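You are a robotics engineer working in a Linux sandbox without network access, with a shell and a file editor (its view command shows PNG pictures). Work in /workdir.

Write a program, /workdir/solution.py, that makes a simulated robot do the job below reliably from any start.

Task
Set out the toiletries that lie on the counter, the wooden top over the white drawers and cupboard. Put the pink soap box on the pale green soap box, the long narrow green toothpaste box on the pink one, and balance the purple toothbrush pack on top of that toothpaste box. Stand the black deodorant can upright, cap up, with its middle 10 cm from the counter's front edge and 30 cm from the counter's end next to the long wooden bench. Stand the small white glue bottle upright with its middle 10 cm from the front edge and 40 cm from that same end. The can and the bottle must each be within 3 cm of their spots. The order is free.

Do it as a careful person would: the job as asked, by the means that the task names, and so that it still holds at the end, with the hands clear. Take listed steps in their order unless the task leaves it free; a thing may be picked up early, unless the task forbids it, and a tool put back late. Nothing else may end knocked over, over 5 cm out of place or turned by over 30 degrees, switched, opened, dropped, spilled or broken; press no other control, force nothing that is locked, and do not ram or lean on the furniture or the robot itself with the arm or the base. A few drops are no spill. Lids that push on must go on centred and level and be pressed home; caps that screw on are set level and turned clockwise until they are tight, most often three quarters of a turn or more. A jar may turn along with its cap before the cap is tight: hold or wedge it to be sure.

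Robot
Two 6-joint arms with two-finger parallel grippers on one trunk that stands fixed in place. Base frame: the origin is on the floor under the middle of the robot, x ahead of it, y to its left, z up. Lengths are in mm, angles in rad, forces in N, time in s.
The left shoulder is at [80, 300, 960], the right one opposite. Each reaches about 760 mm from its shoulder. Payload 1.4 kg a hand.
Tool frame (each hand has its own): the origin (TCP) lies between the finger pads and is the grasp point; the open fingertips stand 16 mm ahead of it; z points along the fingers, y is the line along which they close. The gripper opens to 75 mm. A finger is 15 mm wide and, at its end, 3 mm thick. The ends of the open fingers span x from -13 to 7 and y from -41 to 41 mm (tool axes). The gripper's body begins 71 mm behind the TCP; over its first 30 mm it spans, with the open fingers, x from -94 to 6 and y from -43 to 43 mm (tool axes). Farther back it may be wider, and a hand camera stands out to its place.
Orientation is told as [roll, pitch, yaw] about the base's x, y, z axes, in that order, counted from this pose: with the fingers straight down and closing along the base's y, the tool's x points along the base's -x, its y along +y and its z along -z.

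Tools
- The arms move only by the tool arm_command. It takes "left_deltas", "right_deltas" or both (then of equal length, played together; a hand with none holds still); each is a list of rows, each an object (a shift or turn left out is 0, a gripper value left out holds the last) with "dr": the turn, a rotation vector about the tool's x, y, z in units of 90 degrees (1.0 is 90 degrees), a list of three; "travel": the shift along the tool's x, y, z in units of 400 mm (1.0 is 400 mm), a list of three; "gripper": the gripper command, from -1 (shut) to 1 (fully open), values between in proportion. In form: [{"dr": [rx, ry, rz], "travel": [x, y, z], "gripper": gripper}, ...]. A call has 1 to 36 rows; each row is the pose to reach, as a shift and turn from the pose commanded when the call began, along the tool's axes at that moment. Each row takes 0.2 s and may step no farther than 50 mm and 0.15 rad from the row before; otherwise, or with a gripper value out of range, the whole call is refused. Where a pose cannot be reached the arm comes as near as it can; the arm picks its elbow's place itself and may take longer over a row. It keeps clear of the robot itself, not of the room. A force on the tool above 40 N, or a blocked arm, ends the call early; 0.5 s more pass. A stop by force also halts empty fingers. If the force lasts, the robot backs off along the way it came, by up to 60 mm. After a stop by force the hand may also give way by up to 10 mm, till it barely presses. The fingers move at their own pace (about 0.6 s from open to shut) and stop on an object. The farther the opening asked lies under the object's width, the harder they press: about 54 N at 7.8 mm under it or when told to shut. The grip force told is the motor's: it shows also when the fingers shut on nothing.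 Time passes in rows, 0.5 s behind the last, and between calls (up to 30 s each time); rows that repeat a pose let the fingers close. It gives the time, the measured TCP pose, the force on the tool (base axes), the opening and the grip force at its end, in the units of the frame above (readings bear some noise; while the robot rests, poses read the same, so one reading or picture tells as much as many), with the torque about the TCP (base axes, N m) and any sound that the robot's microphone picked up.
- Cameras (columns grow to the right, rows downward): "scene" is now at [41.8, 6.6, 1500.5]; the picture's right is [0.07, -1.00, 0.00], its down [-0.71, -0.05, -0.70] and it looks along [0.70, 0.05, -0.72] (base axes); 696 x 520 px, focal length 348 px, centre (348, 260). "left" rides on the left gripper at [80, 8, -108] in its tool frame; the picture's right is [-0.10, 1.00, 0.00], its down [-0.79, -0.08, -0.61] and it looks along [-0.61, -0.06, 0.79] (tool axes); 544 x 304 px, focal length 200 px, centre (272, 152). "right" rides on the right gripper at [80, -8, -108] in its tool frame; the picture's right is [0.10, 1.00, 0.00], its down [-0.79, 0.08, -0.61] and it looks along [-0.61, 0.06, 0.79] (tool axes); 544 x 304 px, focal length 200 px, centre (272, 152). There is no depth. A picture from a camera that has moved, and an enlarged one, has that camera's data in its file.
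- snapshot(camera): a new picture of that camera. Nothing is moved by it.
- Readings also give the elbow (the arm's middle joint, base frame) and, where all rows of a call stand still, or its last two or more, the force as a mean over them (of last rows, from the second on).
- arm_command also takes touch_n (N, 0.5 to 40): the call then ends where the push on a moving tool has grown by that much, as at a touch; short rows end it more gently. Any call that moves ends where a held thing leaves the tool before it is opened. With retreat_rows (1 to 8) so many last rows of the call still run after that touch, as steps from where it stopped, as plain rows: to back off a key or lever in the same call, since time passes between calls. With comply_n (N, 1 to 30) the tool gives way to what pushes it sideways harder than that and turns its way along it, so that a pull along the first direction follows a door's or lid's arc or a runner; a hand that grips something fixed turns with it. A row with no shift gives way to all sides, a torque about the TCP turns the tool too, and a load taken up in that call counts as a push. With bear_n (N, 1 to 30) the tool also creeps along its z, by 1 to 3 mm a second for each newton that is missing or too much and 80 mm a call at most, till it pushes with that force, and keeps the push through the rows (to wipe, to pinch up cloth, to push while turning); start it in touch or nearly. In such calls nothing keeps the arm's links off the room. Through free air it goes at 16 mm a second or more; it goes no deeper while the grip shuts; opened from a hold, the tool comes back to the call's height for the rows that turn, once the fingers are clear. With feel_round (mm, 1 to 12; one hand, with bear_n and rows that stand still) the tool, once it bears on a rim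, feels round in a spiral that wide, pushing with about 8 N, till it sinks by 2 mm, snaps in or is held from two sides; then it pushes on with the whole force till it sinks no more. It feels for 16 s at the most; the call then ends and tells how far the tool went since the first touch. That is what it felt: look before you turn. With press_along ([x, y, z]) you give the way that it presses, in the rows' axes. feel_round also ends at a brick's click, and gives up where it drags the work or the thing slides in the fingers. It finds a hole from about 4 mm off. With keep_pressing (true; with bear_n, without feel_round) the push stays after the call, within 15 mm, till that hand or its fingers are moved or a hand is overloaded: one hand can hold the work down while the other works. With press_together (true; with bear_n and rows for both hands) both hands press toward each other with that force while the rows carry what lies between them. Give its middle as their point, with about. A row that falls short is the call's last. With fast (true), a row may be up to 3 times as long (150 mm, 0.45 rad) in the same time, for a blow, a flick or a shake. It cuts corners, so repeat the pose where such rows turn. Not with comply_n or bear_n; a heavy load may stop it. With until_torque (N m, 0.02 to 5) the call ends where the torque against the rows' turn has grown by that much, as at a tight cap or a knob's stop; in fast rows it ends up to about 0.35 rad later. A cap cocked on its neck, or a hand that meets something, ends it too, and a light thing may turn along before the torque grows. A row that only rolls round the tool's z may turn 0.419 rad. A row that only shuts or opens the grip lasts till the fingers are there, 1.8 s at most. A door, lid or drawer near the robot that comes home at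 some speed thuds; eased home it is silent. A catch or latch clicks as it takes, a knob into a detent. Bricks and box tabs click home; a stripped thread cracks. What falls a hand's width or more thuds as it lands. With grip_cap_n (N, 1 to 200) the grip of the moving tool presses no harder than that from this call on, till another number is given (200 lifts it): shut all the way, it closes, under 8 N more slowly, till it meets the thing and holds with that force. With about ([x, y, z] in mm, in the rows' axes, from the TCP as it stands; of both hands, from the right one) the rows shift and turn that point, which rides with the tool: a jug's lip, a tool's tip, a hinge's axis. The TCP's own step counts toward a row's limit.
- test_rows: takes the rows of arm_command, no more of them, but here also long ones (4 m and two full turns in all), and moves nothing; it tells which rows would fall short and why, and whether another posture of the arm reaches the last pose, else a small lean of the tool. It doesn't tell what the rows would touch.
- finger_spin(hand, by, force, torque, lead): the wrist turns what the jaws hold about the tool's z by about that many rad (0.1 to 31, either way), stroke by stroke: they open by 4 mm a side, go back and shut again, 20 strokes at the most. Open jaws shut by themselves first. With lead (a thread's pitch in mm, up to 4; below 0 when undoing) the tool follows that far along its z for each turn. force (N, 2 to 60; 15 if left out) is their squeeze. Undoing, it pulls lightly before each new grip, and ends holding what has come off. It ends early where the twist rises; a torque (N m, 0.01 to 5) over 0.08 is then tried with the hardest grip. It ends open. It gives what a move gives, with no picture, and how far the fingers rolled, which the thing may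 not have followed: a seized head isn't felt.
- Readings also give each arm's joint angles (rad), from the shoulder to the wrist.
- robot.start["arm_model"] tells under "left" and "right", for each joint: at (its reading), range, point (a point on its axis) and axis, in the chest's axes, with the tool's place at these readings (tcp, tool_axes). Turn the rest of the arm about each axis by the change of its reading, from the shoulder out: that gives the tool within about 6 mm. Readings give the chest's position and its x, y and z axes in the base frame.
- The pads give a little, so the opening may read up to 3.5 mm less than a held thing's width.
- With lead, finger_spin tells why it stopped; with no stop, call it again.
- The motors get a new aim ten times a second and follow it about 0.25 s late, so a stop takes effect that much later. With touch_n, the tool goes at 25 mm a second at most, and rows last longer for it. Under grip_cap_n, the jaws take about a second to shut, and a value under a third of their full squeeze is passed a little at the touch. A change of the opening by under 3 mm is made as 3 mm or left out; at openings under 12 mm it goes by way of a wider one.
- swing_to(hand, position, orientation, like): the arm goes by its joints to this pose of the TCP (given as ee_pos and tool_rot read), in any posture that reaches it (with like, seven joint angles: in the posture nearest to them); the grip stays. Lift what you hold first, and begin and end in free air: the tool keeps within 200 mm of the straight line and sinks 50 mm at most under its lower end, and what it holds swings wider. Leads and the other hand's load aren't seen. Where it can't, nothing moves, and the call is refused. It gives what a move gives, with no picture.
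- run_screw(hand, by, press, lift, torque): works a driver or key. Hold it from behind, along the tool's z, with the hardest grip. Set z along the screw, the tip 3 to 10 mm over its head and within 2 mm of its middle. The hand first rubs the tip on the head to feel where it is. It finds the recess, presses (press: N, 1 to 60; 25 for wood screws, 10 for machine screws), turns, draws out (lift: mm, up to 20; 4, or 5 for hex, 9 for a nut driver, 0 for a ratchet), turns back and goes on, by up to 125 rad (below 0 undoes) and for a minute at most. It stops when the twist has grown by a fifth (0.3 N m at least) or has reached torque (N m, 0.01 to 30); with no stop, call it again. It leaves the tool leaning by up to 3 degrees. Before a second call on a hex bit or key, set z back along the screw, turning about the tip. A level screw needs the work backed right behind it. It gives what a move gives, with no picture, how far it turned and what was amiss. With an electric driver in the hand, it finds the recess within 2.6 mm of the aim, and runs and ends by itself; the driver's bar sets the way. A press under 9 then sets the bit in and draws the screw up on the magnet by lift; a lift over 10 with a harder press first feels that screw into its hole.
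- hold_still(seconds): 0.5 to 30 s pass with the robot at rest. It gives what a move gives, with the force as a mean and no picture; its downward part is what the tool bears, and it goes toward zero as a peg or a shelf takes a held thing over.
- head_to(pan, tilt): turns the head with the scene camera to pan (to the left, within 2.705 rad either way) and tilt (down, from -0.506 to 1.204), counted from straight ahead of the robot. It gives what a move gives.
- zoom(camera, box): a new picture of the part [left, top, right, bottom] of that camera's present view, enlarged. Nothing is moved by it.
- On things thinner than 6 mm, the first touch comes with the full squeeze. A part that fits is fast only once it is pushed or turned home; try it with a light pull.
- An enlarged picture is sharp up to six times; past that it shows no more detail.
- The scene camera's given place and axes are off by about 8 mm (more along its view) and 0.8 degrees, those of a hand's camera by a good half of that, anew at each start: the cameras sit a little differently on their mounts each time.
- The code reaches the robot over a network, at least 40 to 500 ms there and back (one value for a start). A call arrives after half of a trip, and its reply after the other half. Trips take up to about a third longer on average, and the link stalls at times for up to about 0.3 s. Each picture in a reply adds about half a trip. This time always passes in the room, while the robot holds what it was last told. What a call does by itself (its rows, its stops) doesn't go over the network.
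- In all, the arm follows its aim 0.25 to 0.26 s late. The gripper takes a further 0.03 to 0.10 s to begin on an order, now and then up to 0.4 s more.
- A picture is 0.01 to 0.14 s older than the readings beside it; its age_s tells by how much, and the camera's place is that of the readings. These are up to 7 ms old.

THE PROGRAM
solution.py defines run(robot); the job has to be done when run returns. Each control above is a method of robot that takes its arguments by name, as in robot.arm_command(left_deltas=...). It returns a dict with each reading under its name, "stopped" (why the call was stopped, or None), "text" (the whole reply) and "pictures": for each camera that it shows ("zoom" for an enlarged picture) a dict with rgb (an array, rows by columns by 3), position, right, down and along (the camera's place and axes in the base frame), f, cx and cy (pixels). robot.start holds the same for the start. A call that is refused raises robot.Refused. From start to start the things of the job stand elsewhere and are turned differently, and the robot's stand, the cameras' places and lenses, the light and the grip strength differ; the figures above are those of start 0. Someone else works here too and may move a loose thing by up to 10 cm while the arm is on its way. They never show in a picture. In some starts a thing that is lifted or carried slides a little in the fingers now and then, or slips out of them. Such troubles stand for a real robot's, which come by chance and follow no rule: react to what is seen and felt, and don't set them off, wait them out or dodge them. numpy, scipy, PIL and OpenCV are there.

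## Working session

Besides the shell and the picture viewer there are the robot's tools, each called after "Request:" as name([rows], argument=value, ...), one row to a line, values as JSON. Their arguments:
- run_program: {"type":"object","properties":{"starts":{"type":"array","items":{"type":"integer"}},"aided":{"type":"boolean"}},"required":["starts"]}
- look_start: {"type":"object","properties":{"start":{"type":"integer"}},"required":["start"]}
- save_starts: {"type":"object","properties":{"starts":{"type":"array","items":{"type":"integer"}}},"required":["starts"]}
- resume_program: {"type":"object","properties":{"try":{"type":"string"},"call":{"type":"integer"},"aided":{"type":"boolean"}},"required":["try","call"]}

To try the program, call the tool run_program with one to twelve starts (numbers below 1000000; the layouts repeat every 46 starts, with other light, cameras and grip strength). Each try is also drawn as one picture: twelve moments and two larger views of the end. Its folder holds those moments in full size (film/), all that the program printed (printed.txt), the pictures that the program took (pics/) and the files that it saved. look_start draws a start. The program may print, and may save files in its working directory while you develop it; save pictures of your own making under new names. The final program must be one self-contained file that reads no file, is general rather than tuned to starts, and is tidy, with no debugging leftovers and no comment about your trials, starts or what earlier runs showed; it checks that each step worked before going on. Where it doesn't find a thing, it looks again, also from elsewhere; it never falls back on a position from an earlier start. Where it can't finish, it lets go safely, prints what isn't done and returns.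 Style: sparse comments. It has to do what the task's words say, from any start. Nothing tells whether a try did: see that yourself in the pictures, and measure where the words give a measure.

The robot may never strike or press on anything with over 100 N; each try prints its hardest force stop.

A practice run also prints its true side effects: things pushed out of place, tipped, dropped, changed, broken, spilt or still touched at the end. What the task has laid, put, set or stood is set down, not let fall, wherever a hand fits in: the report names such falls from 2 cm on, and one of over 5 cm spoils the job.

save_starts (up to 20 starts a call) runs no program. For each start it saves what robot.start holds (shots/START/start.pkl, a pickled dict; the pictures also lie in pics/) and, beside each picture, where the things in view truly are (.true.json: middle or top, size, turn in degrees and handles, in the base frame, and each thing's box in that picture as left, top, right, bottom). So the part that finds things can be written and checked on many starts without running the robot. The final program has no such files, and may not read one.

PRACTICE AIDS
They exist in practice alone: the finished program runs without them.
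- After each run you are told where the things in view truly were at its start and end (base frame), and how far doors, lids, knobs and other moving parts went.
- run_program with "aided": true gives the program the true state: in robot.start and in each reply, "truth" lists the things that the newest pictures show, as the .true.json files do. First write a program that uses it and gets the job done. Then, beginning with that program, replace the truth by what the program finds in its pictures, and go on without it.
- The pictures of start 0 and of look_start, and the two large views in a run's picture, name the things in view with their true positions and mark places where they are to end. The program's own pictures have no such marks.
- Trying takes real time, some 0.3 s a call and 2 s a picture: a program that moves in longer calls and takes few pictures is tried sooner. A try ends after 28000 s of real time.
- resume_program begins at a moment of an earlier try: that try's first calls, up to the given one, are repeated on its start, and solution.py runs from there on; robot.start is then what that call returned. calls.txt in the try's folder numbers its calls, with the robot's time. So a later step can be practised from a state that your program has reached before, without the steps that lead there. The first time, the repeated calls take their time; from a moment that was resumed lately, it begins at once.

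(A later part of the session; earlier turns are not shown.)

View /tmp/m.jpg

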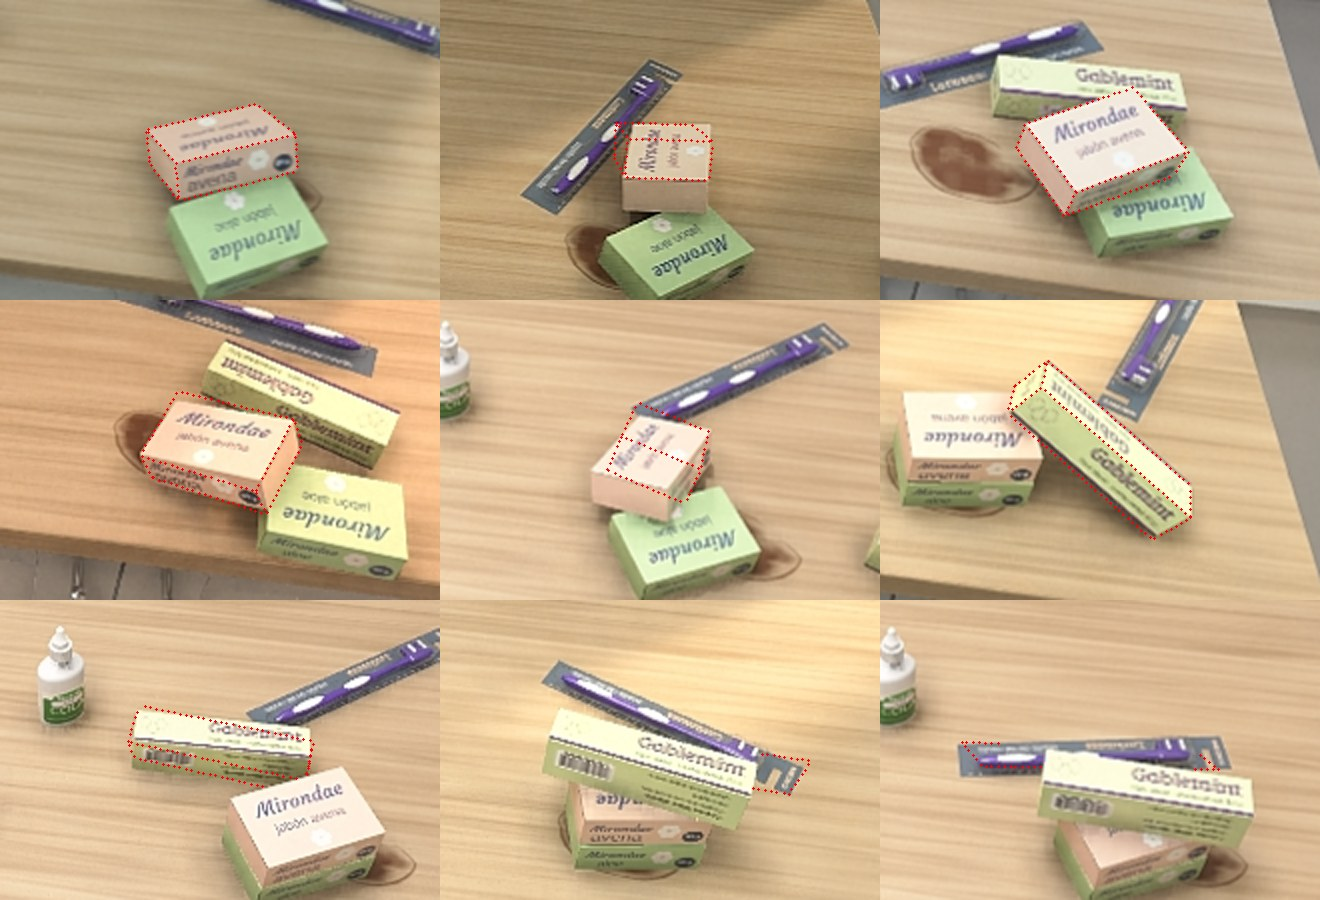

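```bash
cd /workdir && wc -l src/*.py && cat dev/build.sh && cat src/1_geom.py src/2_vision.py
```

```text
  299 src/1_geom.py
  351 src/2_vision.py
  241 src/3_arm.py
  288 src/4_plan.py
  543 src/5_job.py
 1722 total
cd /workdir; cat src/[0-9]*.py > solution.py; for f in "$@"; do cat dev/$f.py >> solution.py; done; python -m py_compile solution.py && wc -l solution.py; rm -rf __pycache__
"""Sets out the toiletries on the counter.

The head camera maps the counter and the things on it. The hand cameras tie each
hand to that map before every grasp and every set-down. Lengths are in mm.
"""
import copy
from collections import Counter as Tally, namedtuple
from contextlib import suppress
from heapq import heappop, heappush
from itertools import count as count_up, cycle, product

import cv2
import numpy as np
from scipy.ndimage import gaussian_filter1d
from scipy.spatial import ConvexHull
from scipy.spatial.transform import Rotation

TOP = 900.0
COUNTER_SIZE = (608.0, 1010.0, 25.5)
BYSTANDERS = ("juice", "drink")
UP = np.array([0.0, 0.0, 1.0])
DOWN = np.diag([-1.0, 1.0, -1.0])
CORNERS = np.array(list(product((-1.0, 1.0), repeat=3)))


# ---------------------------------------------------------------- geometry

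def turn(vector):
    return Rotation.from_rotvec(vector).as_matrix()


def turn_of(R):
    return Rotation.from_matrix(R).as_rotvec()


def about_axis(angle, i, j):
    R = np.zeros(np.shape(angle) + (3, 3)) + np.eye(3)
    R[..., i, i] = R[..., j, j] = np.cos(angle)
    R[..., j, i] = np.sin(angle)
    R[..., i, j] = -R[..., j, i]
    return R


def rx(angle):
    return about_axis(angle, 1, 2)


def ry(angle):
    return about_axis(angle, 2, 0)


def rz(angle):
    return about_axis(angle, 0, 1)


def inv(R):
    return np.swapaxes(R, -1, -2)


def apply(R, v):
    return (R @ np.asarray(v, float)[..., None])[..., 0]


def norm(v):
    return np.linalg.norm(v, axis=-1)


def unit(v):
    return v / np.maximum(norm(v), 1e-9)[..., None]


def combos(*values):
    return [a.ravel() for a in np.meshgrid(*values, indexing="ij")]


class Pose(namedtuple("Pose", "p R")):
    """A place and axes, or an array of them."""

    def __mul__(self, other):
        return Pose(self.p + apply(self.R, other.p), self.R @ other.R)

    def inverse(self):
        return Pose(-apply(inv(self.R), self.p), inv(self.R))

    def pick(self, index):
        return Pose(self.p[index], self.R[index])

    def shifted(self, shift):
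        return Pose(self.p + shift, self.R)

    def placed(self, points):
        return self.p[..., None, :] + points @ inv(self.R)


def twist(x, about):
    R = turn(x[3:])
    return Pose(about - R @ about + x[:3], R)


class Solid(namedtuple("Solid", "p R half round", defaults=[False])):
    """A box, or a cylinder about its z."""

    def distance(self, points):
        d = np.abs((points - self.p) @ self.R)
        if self.round:
            d = np.stack([np.hypot(d[..., 0], d[..., 1]) - self.half[0], d[..., 2] - self.half[2]], -1)
        else:
            d = d - self.half
        return norm(np.maximum(d, 0)) + np.minimum(d.max(-1), 0)

    def hides(self, points, eye):
        start = (points - self.p) @ self.R
        ray = (eye - self.p) @ self.R - start + 1e-9
        a, b = (-np.array(self.half) - start) / ray, (self.half - start) / ray
        enter, leave = np.minimum(a, b).max(-1), np.maximum(a, b).min(-1)
        return (leave > np.maximum(enter, 0.01)) & (enter < 1)


def gap(points, radii, solids):
    """The least distance of each set of balls from the solids."""
    least = np.full(points.shape[:-2], 60.0)
    for solid in solids:
        near = norm(points - solid.p) < norm(solid.half) + radii + 60
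        distance = np.full(near.shape, 200.0)
        distance[near] = solid.distance(points[near])
        least = np.minimum(least, (distance - radii).min(-1))
    return least


def solids_of(things):
    return [solid for thing in things for solid in thing.solids()]


def lathe(profile, squash=1.0):
    angles = np.arange(24) * np.pi / 12
    return np.array([[r * np.cos(a), squash * r * np.sin(a), z] for z, r in profile for a in angles])


def polyline(points, closed=False):
    points = np.concatenate([points, points[:1]]) if closed else points
    return np.stack([points[:-1], points[1:]], 1)


def silhouette(points, eye):
    along = unit(points.mean(0) - eye)
    across = unit(np.cross(along, [0.3, 0.5, 0.81]))
    q = (points - eye) @ np.array([across, np.cross(along, across), along]).T
    return polyline(points[ConvexHull(q[:, :2] / np.maximum(q[:, 2:], 1.0)).vertices], closed=True)


# ------------------------------------------------------------------ things

class Thing:
    """A box at the pose p, R. 'rests' lists the ways it can lie, the usual one first."""

    def __init__(self, name, size, rests=()):
        self.name, self.half = name, np.array(size) / 2
        self.rests = [np.eye(3), *rests]
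        self.hulls = [CORNERS * self.half]
        self.parts = [(np.zeros(3), self.half, False)]
        self.symmetry = np.pi
        self.p = self.R = self.doubted = None

    def at(self, p, R):
        other = copy.copy(self)
        other.p, other.R, other.doubted = np.array(p, float), R, False
        return other

    def resting(self, xy, R, level):
        return self.at([xy[0], xy[1], level - (np.concatenate(self.hulls) @ R[2]).min()], R)

    def pose(self):
        return Pose(self.p, self.R)

    def rest(self):
        return max(self.rests, key=lambda rest: abs(rest[2] @ self.R[2]))

    def leans(self):
        return np.abs(self.R[2]).max() < 0.9999

    def settled(self):
        """Its axes once it has settled on the face that points down most."""
        normal = max([*self.R.T, *-self.R.T], key=lambda axis: axis[2])
        return Rotation.align_vectors([UP], [normal])[0].as_matrix() @ self.R

    def placed(self, points):
        return self.p + points @ self.R.T

    def heights(self):
        z = self.placed(np.concatenate(self.hulls))[:, 2]
        return z.min(), z.max()

    def footing(self):
        """The heading of its longer level side, and its half length, width and height as it rests."""
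        upright = np.abs(self.R[2]).argmax()
        long, short = sorted({0, 1, 2} - {upright}, key=lambda axis: -self.half[axis])
        return np.arctan2(self.R[1, long], self.R[0, long]), self.half[[long, short, upright]]

    def grid(self, step, inset=0):
        """Points all over its top."""
        heading, halves = self.footing()
        x, y = np.meshgrid(*[np.arange(inset - half, half - inset, step) for half in halves[:2]], indexing="ij")
        return self.p + np.stack([x, y, 0 * x + halves[2]], -1) @ rz(heading).T

    def from_middle(self, point):
        """How far the point lies off its middle, in half lengths and half widths."""
        heading, halves = self.footing()
        return np.abs((point - self.p) @ rz(heading) / halves)[..., :2].max(-1)

    def carries(self, other):
        return abs(other.heights()[0] - self.heights()[1]) < 4 and self.from_middle(other.p) < 1

    def solids(self):
        return [Solid(self.placed(c), self.R, half, is_round) for c, half, is_round in self.parts]

    def edges(self, eye):
        eye = (eye - self.p) @ self.R
        facing = CORNERS * eye > self.half
        pairs = [(i, i | bit) for i in range(8) for axis, bit in enumerate((4, 2, 1))
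                 if not i & bit and np.delete(facing[i], axis).any()]
        return self.placed(self.hulls[0][np.array(pairs, int).reshape(-1, 2)])

    def skin(self):
        """Points on the surface, in the thing's own axes."""
        points = []
        for centre, half, is_round in self.parts:
            steps = [np.linspace(-h, h, 2 + int(h / 14)) for h in half]
            if is_round:
                points.append(centre + lathe([(z, half[0]) for z in steps[2]])[::3])
            else:
                points.append(centre + np.stack(combos(*steps), 1))
        return np.concatenate(points)


class Bottle(Thing):
    """A body of revolution; each profile lists (height, radius) of one convex piece."""

    def __init__(self, name, profiles, squash=1.0, rests=()):
        height, radius = profiles[-1][-1][0], max(r for _, r in profiles[0])
        super().__init__(name, (2 * radius, 2 * radius * squash, height), rests)
        middle = UP * height / 2
        self.hulls = [lathe(p, squash if i == 0 else 1.0) - middle for i, p in enumerate(profiles)]
        self.parts = []
        for profile in profiles:
            (low, _), (high, radius) = np.min(profile, 0), np.max(profile, 0)
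            self.parts.append((UP * (low + high) / 2 - middle, np.array([radius, radius, (high - low) / 2]), True))
        self.symmetry = np.pi if squash < 1 else 0.0

    def edges(self, eye):
        edges = []
        for i, hull in enumerate(self.hulls):
            outline = silhouette(self.placed(hull), eye)
            for j, solid in enumerate(self.solids()):
                if j != i:
                    outline = outline[~solid.hides(outline.mean(1), eye)]
            edges.append(outline)
        return np.concatenate(edges)


class Pack(Thing):
    """A card with a blister along its middle."""

    def __init__(self, name):
        super().__init__(name, (236, 36, 15))
        self.parts = [(UP * -7.0, np.array([118, 18, 0.5]), False), (np.zeros(3), np.array([92, 10, 7.5]), False)]
        self.hulls = [centre + CORNERS * half for centre, half, _ in self.parts]

    def edges(self, eye):
        pieces = [np.linspace(a, b, 13) for a, b in polyline(self.hulls[0][[1, 3, 7, 5]], closed=True)]
        edges = self.placed(np.concatenate([polyline(p) for p in pieces]))
        return edges[~self.solids()[1].hides(edges.mean(1), eye)]


class Counter(Thing):
    """The slab of the counter: x runs to the wall and y to the bench."""

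    def __init__(self):
        super().__init__("counter", COUNTER_SIZE)

    def spot(self, from_front, from_bench):
        return self.placed(self.half * [-1, 1, 1] + [from_front, -from_bench, 0])


def make_things():
    on_side, on_end = rx(np.pi / 2), ry(np.pi / 2)
    things = [
        Bottle("juice", [[(0, 36), (8, 40), (150, 40), (205, 19)], [(205, 20), (237, 20)]]),
        Bottle("drink", [[(0, 26), (8, 33), (102, 33), (115, 27)]]),
        Bottle("can", [[(0, 22.5), (2.5, 24.5), (125.5, 24.5), (128, 22.5)]], rests=[on_end]),
        Pack("pack"),
        Thing("paste", (146, 40, 34), [on_side]),
        Thing("green", (96, 64, 31), [on_side, on_end]),
        Thing("pink", (96, 64, 31), [on_side, on_end]),
        Bottle("glue", [[(0, 19.5), (3, 21.5), (62, 21.5), (68, 19.5), (73, 13)], [(78, 9.5), (91, 9.5)],
                        [(91, 6), (108, 2.5)]], squash=32 / 43, rests=[on_side, on_side.T]),
    ]
    return {thing.name: thing for thing in things}




# ------------------------------------------------------------------ vision

# Per component, in hundredths: weight, mean and spread of log(R/G), log(G/B), log(G), counted from the wood's.
COLOURS = {
    "wood": [(80, 0, 1, -1, 2, 3, 7), (10, -5, -8, 1, 2, 4, 11), (10, 1, 3, -10, 4, 6, 30)],
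    "pink": [(67, -8, -15, 29, 4, 3, 8), (20, 6, -4, -37, 4, 4, 16), (13, -6, -18, -1, 4, 6, 18)],
    "green": [(55, -24, 1, 32, 4, 4, 8), (26, -22, 11, -25, 6, 8, 18), (19, -20, -9, 24, 6, 6, 15)],
    "paste": [(48, -16, -5, 31, 3, 7, 9), (38, -13, 7, -10, 3, 8, 15), (14, -6, -1, -34, 5, 14, 28)],
    "pack": [(41, -11, -25, -23, 4, 10, 32), (34, -18, -30, -54, 4, 5, 14), (25, -2, -61, -80, 6, 11, 26)],
    "can": [(41, -13, -24, -80, 3, 4, 40), (35, 0, -25, -140, 6, 33, 41), (24, -9, -44, -73, 3, 9, 29)],
    "glue": [(53, -9, -13, -6, 3, 4, 12), (32, -13, -20, 23, 2, 3, 11), (15, -27, 20, -53, 11, 17, 25)],
    "juice": [(57, 19, 56, -2, 6, 11, 8), (28, 29, 70, -39, 4, 23, 9), (15, -7, -13, -1, 3, 3, 12)],
    "drink": [(25, -11, -19, -16, 2, 3, 8), (35, -13, -13, 2, 5, 10, 28), (40, -51, 30, -49, 11, 10, 16)],
}
TINT = np.float32([[1, 0, 0], [-1, 1, 1], [0, -1, 0]])
RANDOM = np.random.default_rng(0)


def sample(image, uv):
    flat = uv.reshape(len(uv), -1, 2).astype(np.float32)
    values = cv2.remap(image, flat[..., 0], flat[..., 1], cv2.INTER_LINEAR, borderMode=cv2.BORDER_REPLICATE)
    return values.reshape(uv.shape[:-1] + image.shape[2:])


def paint(image, uv, value):
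    cv2.fillConvexPoly(image, cv2.convexHull(np.clip(uv, -5000, 5000).round().astype(np.int32)), value)


def disc(radius):
    return cv2.getStructuringElement(cv2.MORPH_ELLIPSE, (2 * radius + 1, 2 * radius + 1))


class View:
    """A picture with its camera's pose. 'free' marks the pixels that may be used."""

    def __init__(self, picture):
        rgb = picture["rgb"].astype(np.float32)
        axes = np.array([picture["right"], picture["down"], picture["along"]]).T
        self.pose = Pose(np.array(picture["position"], float), turn(turn_of(axes)))
        self.f, self.centre = picture["f"], np.array([picture["cx"], picture["cy"]]) - 0.5
        self.lab = cv2.GaussianBlur(cv2.cvtColor(rgb / 255, cv2.COLOR_RGB2Lab) * np.float32([1, 2, 2]), (0, 0), 0.6)
        self.tint = np.log(cv2.GaussianBlur(rgb, (0, 0), 0.6) + 6) @ TINT
        self.free = np.ones(rgb.shape[:2], np.uint8)
        self.size = np.array(rgb.shape[1::-1])
        self.likeness = {}

    def depth(self, points):
        return (points - self.pose.p) @ self.pose.R[:, 2]

    def project(self, points):
        q = (points - self.pose.p) @ self.pose.R
        return self.centre + self.f * q[..., :2] / np.maximum(q[..., 2:], 1)

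    def on_level(self, uv, z):
        ray = self.pose.R @ np.append(uv - self.centre, self.f)
        return self.pose.p + ray * (z - self.pose.p[2]) / ray[2]

    def shows(self, points, others=()):
        uv = self.project(points)
        ok = (self.depth(points) > 25) & (uv > 3).all(-1) & (uv < self.size - 4).all(-1)
        u, v = np.clip(uv.round(), 0, self.size - 1).astype(int).T
        ok &= self.free[v, u].T > 0
        for thing in others:
            for solid in thing.solids():
                ok &= ~solid.hides(points, self.pose.p)
        return ok

    def cover(self, points, margin):
        mask = np.ones_like(self.free)
        paint(mask, self.project(points), 0)
        self.free &= cv2.erode(mask, disc(margin))

    def cover_balls(self, points, radii):
        for uv, depth, radius in zip(self.project(points), self.depth(points), radii):
            if depth > 100:
                cv2.circle(self.free, tuple(uv.round().astype(int).tolist()), int(self.f * (radius + 18) / depth), 0, -1)

    def classify(self, counter):
        """Rates each pixel's likeness to each thing; beyond the counter, colours count for little."""
        points = counter.grid(12).reshape(-1, 3)
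        uv = self.project(points[self.shows(points)])
        wood = np.median(sample(self.tint, uv) if len(uv) else self.tint.reshape(-1, 3), 0)
        density = dict.fromkeys(COLOURS, 0.0)
        for name, table in COLOURS.items():
            for weight, mean, spread in (np.split(row, [1, 4]) for row in np.float32(table) / 100):
                clipped = np.minimum((wood + mean) @ np.linalg.inv(TINT), np.float32(np.log(261))) @ TINT
                density[name] += weight / spread.prod() * np.exp(-0.5 * (((self.tint - clipped) / spread) ** 2).sum(-1))
        rivals = density["wood"] + 0.1 * sum(density.values()) + 2
        other = 0.3 * (1 - density["wood"] / rivals)
        cap = np.full(self.free.shape, 0.25, np.float32)
        if len(uv):
            paint(cap, self.project(points[self.depth(points) > 20]), 1)
        self.likeness = {name: np.clip(own / (0.9 * own + rivals), other, cap) for name, own in density.items()}

    def outline(self, thing, others, step=6):
        """Evenly spread points on the thing's visible edges, with the edges' normals in the picture."""
        edges = thing.edges(self.pose.p)
        counts = 1 + (norm(edges[:, 1] - edges[:, 0]) / 1.5).astype(int)
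        tangents = np.repeat((edges[:, 1] - edges[:, 0]) / counts[:, None], counts, 0)
        places = np.arange(counts.sum()) - np.repeat(np.cumsum(counts) - counts, counts) + 0.5
        points = np.repeat(edges[:, 0], counts, 0) + tangents * places[:, None]
        ok = self.shows(points, [other for other in others if other.name != thing.name])
        along = self.project(points[ok] + tangents[ok]) - self.project(points[ok])
        chosen = np.flatnonzero(np.diff(np.cumsum(norm(along)) // step))
        return points[ok][chosen], unit(along[chosen])[:, ::-1] * [1, -1]

    def peaks(self, points, normals, reach):
        """How clearly an edge runs at each offset along the normals."""
        offsets, along = np.arange(-reach - 2, reach + 3), np.arange(-3, 4, 1.5)
        uv = (self.project(points)[:, None, None] + offsets[:, None, None] * normals[:, None, None]
              + along[:, None] * (normals[:, ::-1] * [1, -1])[:, None, None])
        colours = sample(self.lab, uv)
        slopes = (colours[:, 2:] - colours[:, :-2]) / 2
        strength = norm(slopes.mean(2)) ** 3 / (norm(slopes).mean(2) + 0.3) ** 2
        a, b, c = strength[:, :-2], strength[:, 1:-1], strength[:, 2:]
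        weight = ((b > a) & (b >= c)) * b ** 2 / (b ** 2 + 9) * (sample(self.free, uv[:, 2:-2, 2]) > 0)
        fraction = np.clip(0.5 * (a - c) / np.minimum(a - 2 * b + c, -1e-6), -0.5, 0.5)
        peaks = weight * (1 - np.abs(fraction))
        peaks[:, 1:] += (weight * np.maximum(fraction, 0))[:, :-1]
        peaks[:, :-1] += (weight * np.maximum(-fraction, 0))[:, 1:]
        return peaks

    def support(self, thing, others=()):
        """The share of the thing's visible edges that the picture bears out, and their count."""
        points, normals = self.outline(thing, others)
        if not len(points):
            return 0.0, 0
        found = self.peaks(points, normals, 2) @ [0.3, 1, 1, 1, 0.3]
        return np.minimum(found / 0.35, 1).mean(), len(points)

    def stencil(self, thing, corner, size):
        """A kernel that averages the thing's silhouette, less the band round it."""
        inside = np.zeros(size[::-1], np.uint8)
        for hull in thing.hulls:
            paint(inside, self.project(thing.placed(hull)) - corner, 1)
        band = cv2.dilate(inside, disc(5)) - cv2.dilate(inside, disc(1))
        return np.float32(inside / max(inside.sum(), 1) - 0.7 * band / max(band.sum(), 1))


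def best_offset(J, peaks, now, tries):
    """The most likely parameters (unit prior), where J gives the edges' offsets per change from 'now'."""
    reach = peaks.shape[1] // 2

    def score(X, blur):
        table = np.log1p(15 * np.sqrt(blur) * gaussian_filter1d(peaks, blur, axis=1, mode="constant"))
        index = np.clip(np.round((X - now) @ J.T).astype(int) + reach, 0, 2 * reach)
        return 0.3 * table[np.arange(len(J)), index].sum(1) - 0.5 * (X ** 2).sum(1)

    blur = max(1.0, reach / 9)
    X = RANDOM.standard_normal((tries + 1, len(now)))
    X[0] = 0
    X = now + X * min(1.0, 0.6 * reach / np.sqrt((J ** 2).sum(1).mean()))
    X = X[np.argsort(-score(X, blur))[:12]]
    for width in np.geomspace(1.3 * blur, 0.8, 10):
        miss = np.arange(-reach, reach + 1) - ((X - now) @ J.T)[..., None]
        pull = peaks * np.exp(-0.5 * (miss / width) ** 2)
        total = pull.sum(2) + 1e-9
        weight = 0.3 * total / (total + 0.15) / width ** 2
        H = J.T * weight[:, None] @ J + np.eye(len(now))
        X = X + np.linalg.solve(H, ((weight * (pull * miss).sum(2) / total) @ J - X)[..., None])[..., 0]
    return X[np.argmax(score(X, 1.0))]


def align(view, things, others, about, spread, stages, x=np.zeros(6)):
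    """The rigid motion that lays the things' edges on the picture's, and its parameters.

    'spread' holds the likely shifts and turns about the point; stages lists (reach, tries); x is where to begin.
    """
    spread = np.diag(spread)
    for reach, tries in stages:
        motion = twist(spread @ x, about)
        moved = [thing.at(*(motion * thing)) for thing in things]
        blockers = [thing for thing in moved + list(others) if thing.name != "counter"]
        points, normals = map(np.concatenate, zip(*[view.outline(thing, blockers) for thing in moved]))
        if len(points) < 4:
            break
        nudges = spread[:3].T[:, None] + np.cross(spread[3:].T[:, None], points - motion.placed(about[None]))
        J = ((view.project(points + 1e-3 * nudges) - view.project(points)) * normals).sum(-1).T / 1e-3
        x = best_offset(J, view.peaks(points, normals, reach), x, tries)
    return twist(spread @ x, about), x


def refit(view, thing, others, shift, yaw, reach):
    spread = [shift, shift, shift, yaw, yaw, yaw] if thing.leans() else [shift, shift, 0, 0, 0, yaw]
    return thing.at(*(align(view, [thing], others, thing.p, spread, [(reach, 40 * reach), (4, 0)])[0] * thing))


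def refit_held(view, held):
    """The held thing in the tool's axes: most often near where it was, else slid or turned in the fingers."""
    across, merit, best = 4 if isinstance(held, Pack) else 1.5, 0.0, held
    for slide, swing, rarity, starts in ((1.5, 0.03, 0, 12), (10, 0.25, 4, 30), (28, 0.7, 6, 120)):
        if slide > 10 and view.support(best)[0] > 0.8:
            break
        spread = [slide, across, slide, min(swing / 1.5, 0.04), swing, min(swing / 1.5, 0.04)]
        for start in [np.zeros(6), *RANDOM.standard_normal((starts, 6))]:
            motion, x = align(view, [held], [], np.zeros(3), spread, [(16, 200), (8, 0), (4, 0)], start)
            fit = held.at(*(motion * held))
            share, count = view.support(fit)
            value = 0.7 * count * (share - 0.5) - x @ x / 2 - rarity
            if value > merit and min(solid.distance(UP * 6) for solid in fit.solids()) < 16:
                merit, best = value, fit
    return best


def find_counter(view):
    """The counter, with the camera's correction that makes it level at its known height."""
    cell = 8
    size = (np.array(COUNTER_SIZE[:2]) / cell).round().astype(int)
    warmth = view.tint[..., 0] + view.tint[..., 1]
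    wood = np.clip(warmth - np.percentile(warmth, 35), 0, 0.3) * (view.tint[..., 2] > 4)
    kernel = np.pad(np.ones(size, np.float32), 8, constant_values=-2)
    x, y = np.meshgrid(np.arange(-700, 701, cell), np.arange(-900, 901, cell), indexing="ij")
    plan = np.stack([x, y, 0 * x], -1)
    guesses = []
    for yaw in np.radians(np.arange(-24, 25, 3)):
        points = plan @ rz(yaw).T + [720, 0, TOP]
        match = cv2.matchTemplate(np.float32(sample(wood, view.project(points))), kernel, cv2.TM_CCORR)
        i, j = np.unravel_index(match.argmax(), match.shape) + np.array(kernel.shape) // 2
        guesses.append((match.max(), yaw, points[i, j]))
    _, yaw, middle = max(guesses, key=lambda guess: guess[0])
    counter = Counter().resting(middle, rz(yaw), TOP - COUNTER_SIZE[2])
    spread = [15, 15, 10, 0.015, 0.015, 0.03]
    seen = align(view, [counter], [], counter.p, spread, [(20, 3000), (7, 200), (4, 0)])[0] * counter
    counter = counter.resting(seen.p, rz(np.arctan2(seen.R[1, 0], seen.R[0, 0])), TOP - COUNTER_SIZE[2])
    return counter, Pose(counter.p, counter.R) * seen.inverse()


def surface(view, thing, others):
    """Pixels that show the thing."""
    points = thing.placed(0.8 * thing.skin())
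    return view.project(points[view.shows(points, [other for other in others if other.name != thing.name])])


def rating(view, thing, others):
    """How well edges and colours bear the thing out, from 0 to 1."""
    share, count = view.support(thing, others)
    uv = surface(view, thing, others)
    if count < 8 or not len(uv):
        return 0.0
    return share ** 2 * np.sqrt(sample(view.likeness[thing.name], uv).mean())


def agreement(witness, thing, others):
    """How well a second view, if there is one, bears the thing out."""
    if witness is None:
        return 1.0
    share, count = witness.support(refit(witness, thing, others, 4, 3 / thing.half.max(), 12), others)
    return 0.25 + 0.75 * share if count >= 12 else 0.9


def matches(view, likeness, guesses, slack):
    """Each guess moved by up to the slack to where its silhouette is filled best, with that fill; the best first."""
    found = []
    for guess in guesses:
        uv, scale = view.project(guess.p), view.f / view.depth(guess.p)
        half, room = int(scale * norm(guess.half) * 1.3) + 8, int(scale * slack)
        patch = cv2.getRectSubPix(likeness, (2 * (half + room) + 1,) * 2, tuple(uv))
        kernel = view.stencil(guess, uv - half, (2 * half + 1,) * 2)
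        _, fill, _, where = cv2.minMaxLoc(cv2.matchTemplate(patch, kernel, cv2.TM_CCORR))
        found.append((fill, guess.at(view.on_level(uv + where - room, guess.p[2]), guess.R)))
    return sorted(found, key=lambda pair: -pair[0])


def candidates(view, thing, base, known):
    """Rated poses at which the thing may rest on the base."""
    level = base.heights()[1]
    likeness = view.likeness[thing.name] * view.free
    for other in known:
        for hull in other.hulls:
            paint(likeness, view.project(other.placed(hull)), 0.2)
    found = []
    for rest in thing.rests:
        height = thing.resting((0, 0), rest, level).p[2]
        points = base.grid(6) + UP * (height - level)
        heat = cv2.GaussianBlur(sample(likeness, view.project(points)) * view.shows(points), (0, 0), 3.5)
        for _ in range(4):
            i, j = np.unravel_index(heat.argmax(), heat.shape)
            if heat[i, j] < 0.2:
                break
            cv2.circle(heat, (int(j), int(i)), 11, 0, -1)
            yaws = np.arange(0, np.pi if thing.symmetry or rest[2, 2] < 0.5 else 0.1, 8 / thing.half.max())
            guesses = [thing.at(points[i, j], rz(yaw) @ rest) for yaw in yaws]
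            fill, guess = matches(view, likeness, guesses, 15 + 0.7 * thing.half.max())[0]
            guess = refit(view, guess, known, 5, 6 / thing.half.max(), 9)
            usual = 1.0 if rest is thing.rests[0] or thing.name == "can" else 0.65
            found.append((usual * rating(view, guess, known) * np.sqrt(max(fill, 0)), guess))
    return found


def landed(view, thing, supports):
    """The thing moved along the line of sight to where it just touches the supports."""
    shifts = np.arange(-60, 61, 2)[:, None] * unit(thing.p - view.pose.p)
    free = gap(thing.pose().shifted(shifts).placed(thing.skin()), 0.0, solids_of(supports)) > -0.5
    return thing.at(thing.p + min(shifts[:-1][free[:-1] & ~free[1:]], key=norm, default=0), thing.R)


def tumbled(view, thing, counter, known):
    """Poses near its last one at which the thing may have come to lie on others or to lean on them."""
    supports, guesses, found = [counter, *known], [], []
    for tilt, rest in zip(RANDOM.uniform(-0.1, 0.65, 160).clip(0), cycle([np.eye(3), np.eye(3), *thing.rests[:2]])):
        R = turn(tilt * rz(RANDOM.uniform(0, 2 * np.pi))[:, 0]) @ rz(RANDOM.laplace(0, 0.2)) @ thing.settled() @ rest
        guesses.append(thing.at([*thing.p[:2], TOP + 35], R))
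    for _, guess in matches(view, view.likeness[thing.name] * view.free, guesses, 60):
        for shift, swing, reach in ((7, 0.12, 14), (3, 0.06, 7)):
            guess = refit(view, landed(view, guess, supports), known, shift, swing, reach)
        guess = landed(view, guess, supports)
        touched = sum(gap(guess.placed(guess.skin()), 0.0, support.solids()) < 6 for support in supports)
        if (touched > 1 and np.abs(guess.R[2]).max() < 0.99) if guess.leans() else any(box.carries(guess) for box in known):
            found.append(guess)
    return found


def overlap(a, b):
    points = a.placed(a.skin())
    return any(solid.distance(points).min() < -5 for solid in b.solids())


def find_things(view, counter, missing, known, witness=None):
    """The missing things that the picture shows on the counter or on a box, the clearest first."""
    found = {}
    for least in (0.55, 0.35, 0.2, 0.05):
        present = [*known, *found.values()]
        bases = [counter] + [box for box in present if type(box) is Thing and not any(map(box.carries, present))]
        rated = [(value * (1.0 if base is counter else 0.8) * agreement(witness, guess, present), guess)
                 for thing in missing if thing.name not in found and (least > 0.1 or thing.name in BYSTANDERS)
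                 for base in bases for value, guess in candidates(view, thing, base, present)
                 if value > least and base.carries(guess)]
        for value, thing in sorted(rated, key=lambda pair: -pair[0]):
            if value > least and thing.name not in found and not any(
                    overlap(thing, other) or overlap(other, thing) for other in [*known, *found.values()]):
                found[thing.name] = thing
    if "pink" in found and "green" in found:
        pink, green = found["pink"], found["green"]
        if np.less(*[sample(view.tint, surface(view, box, []))[:, 0].mean() for box in (pink, green)]):
            found.update(pink=pink.at(green.p, green.R), green=green.at(pink.p, pink.R))
    return found


def cap_first(view, can, others):
    """The can with its z toward the cap: the purple band is deepest at the cap's rim."""
    def purple(low, high):
        ring = lathe([(z, can.half[0]) for z in np.linspace(low, high, 4)])
        points = can.placed(ring)
        facing = (unit(view.pose.p - points) * unit(ring * [1, 1, 0] @ can.R.T)).sum(1) > 0.15
        uv = view.project(points[facing & view.shows(points, [other for other in others if other.name != "can"])])
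        return -sample(view.tint, uv)[:, 1].mean() if len(uv) else np.nan

    lead = purple(3, 14) - purple(-14, -3) + purple(-30, -21) - purple(21, 30)
    return can.at(can.p, can.R @ rx(np.pi)) if lead < 0 else can
```

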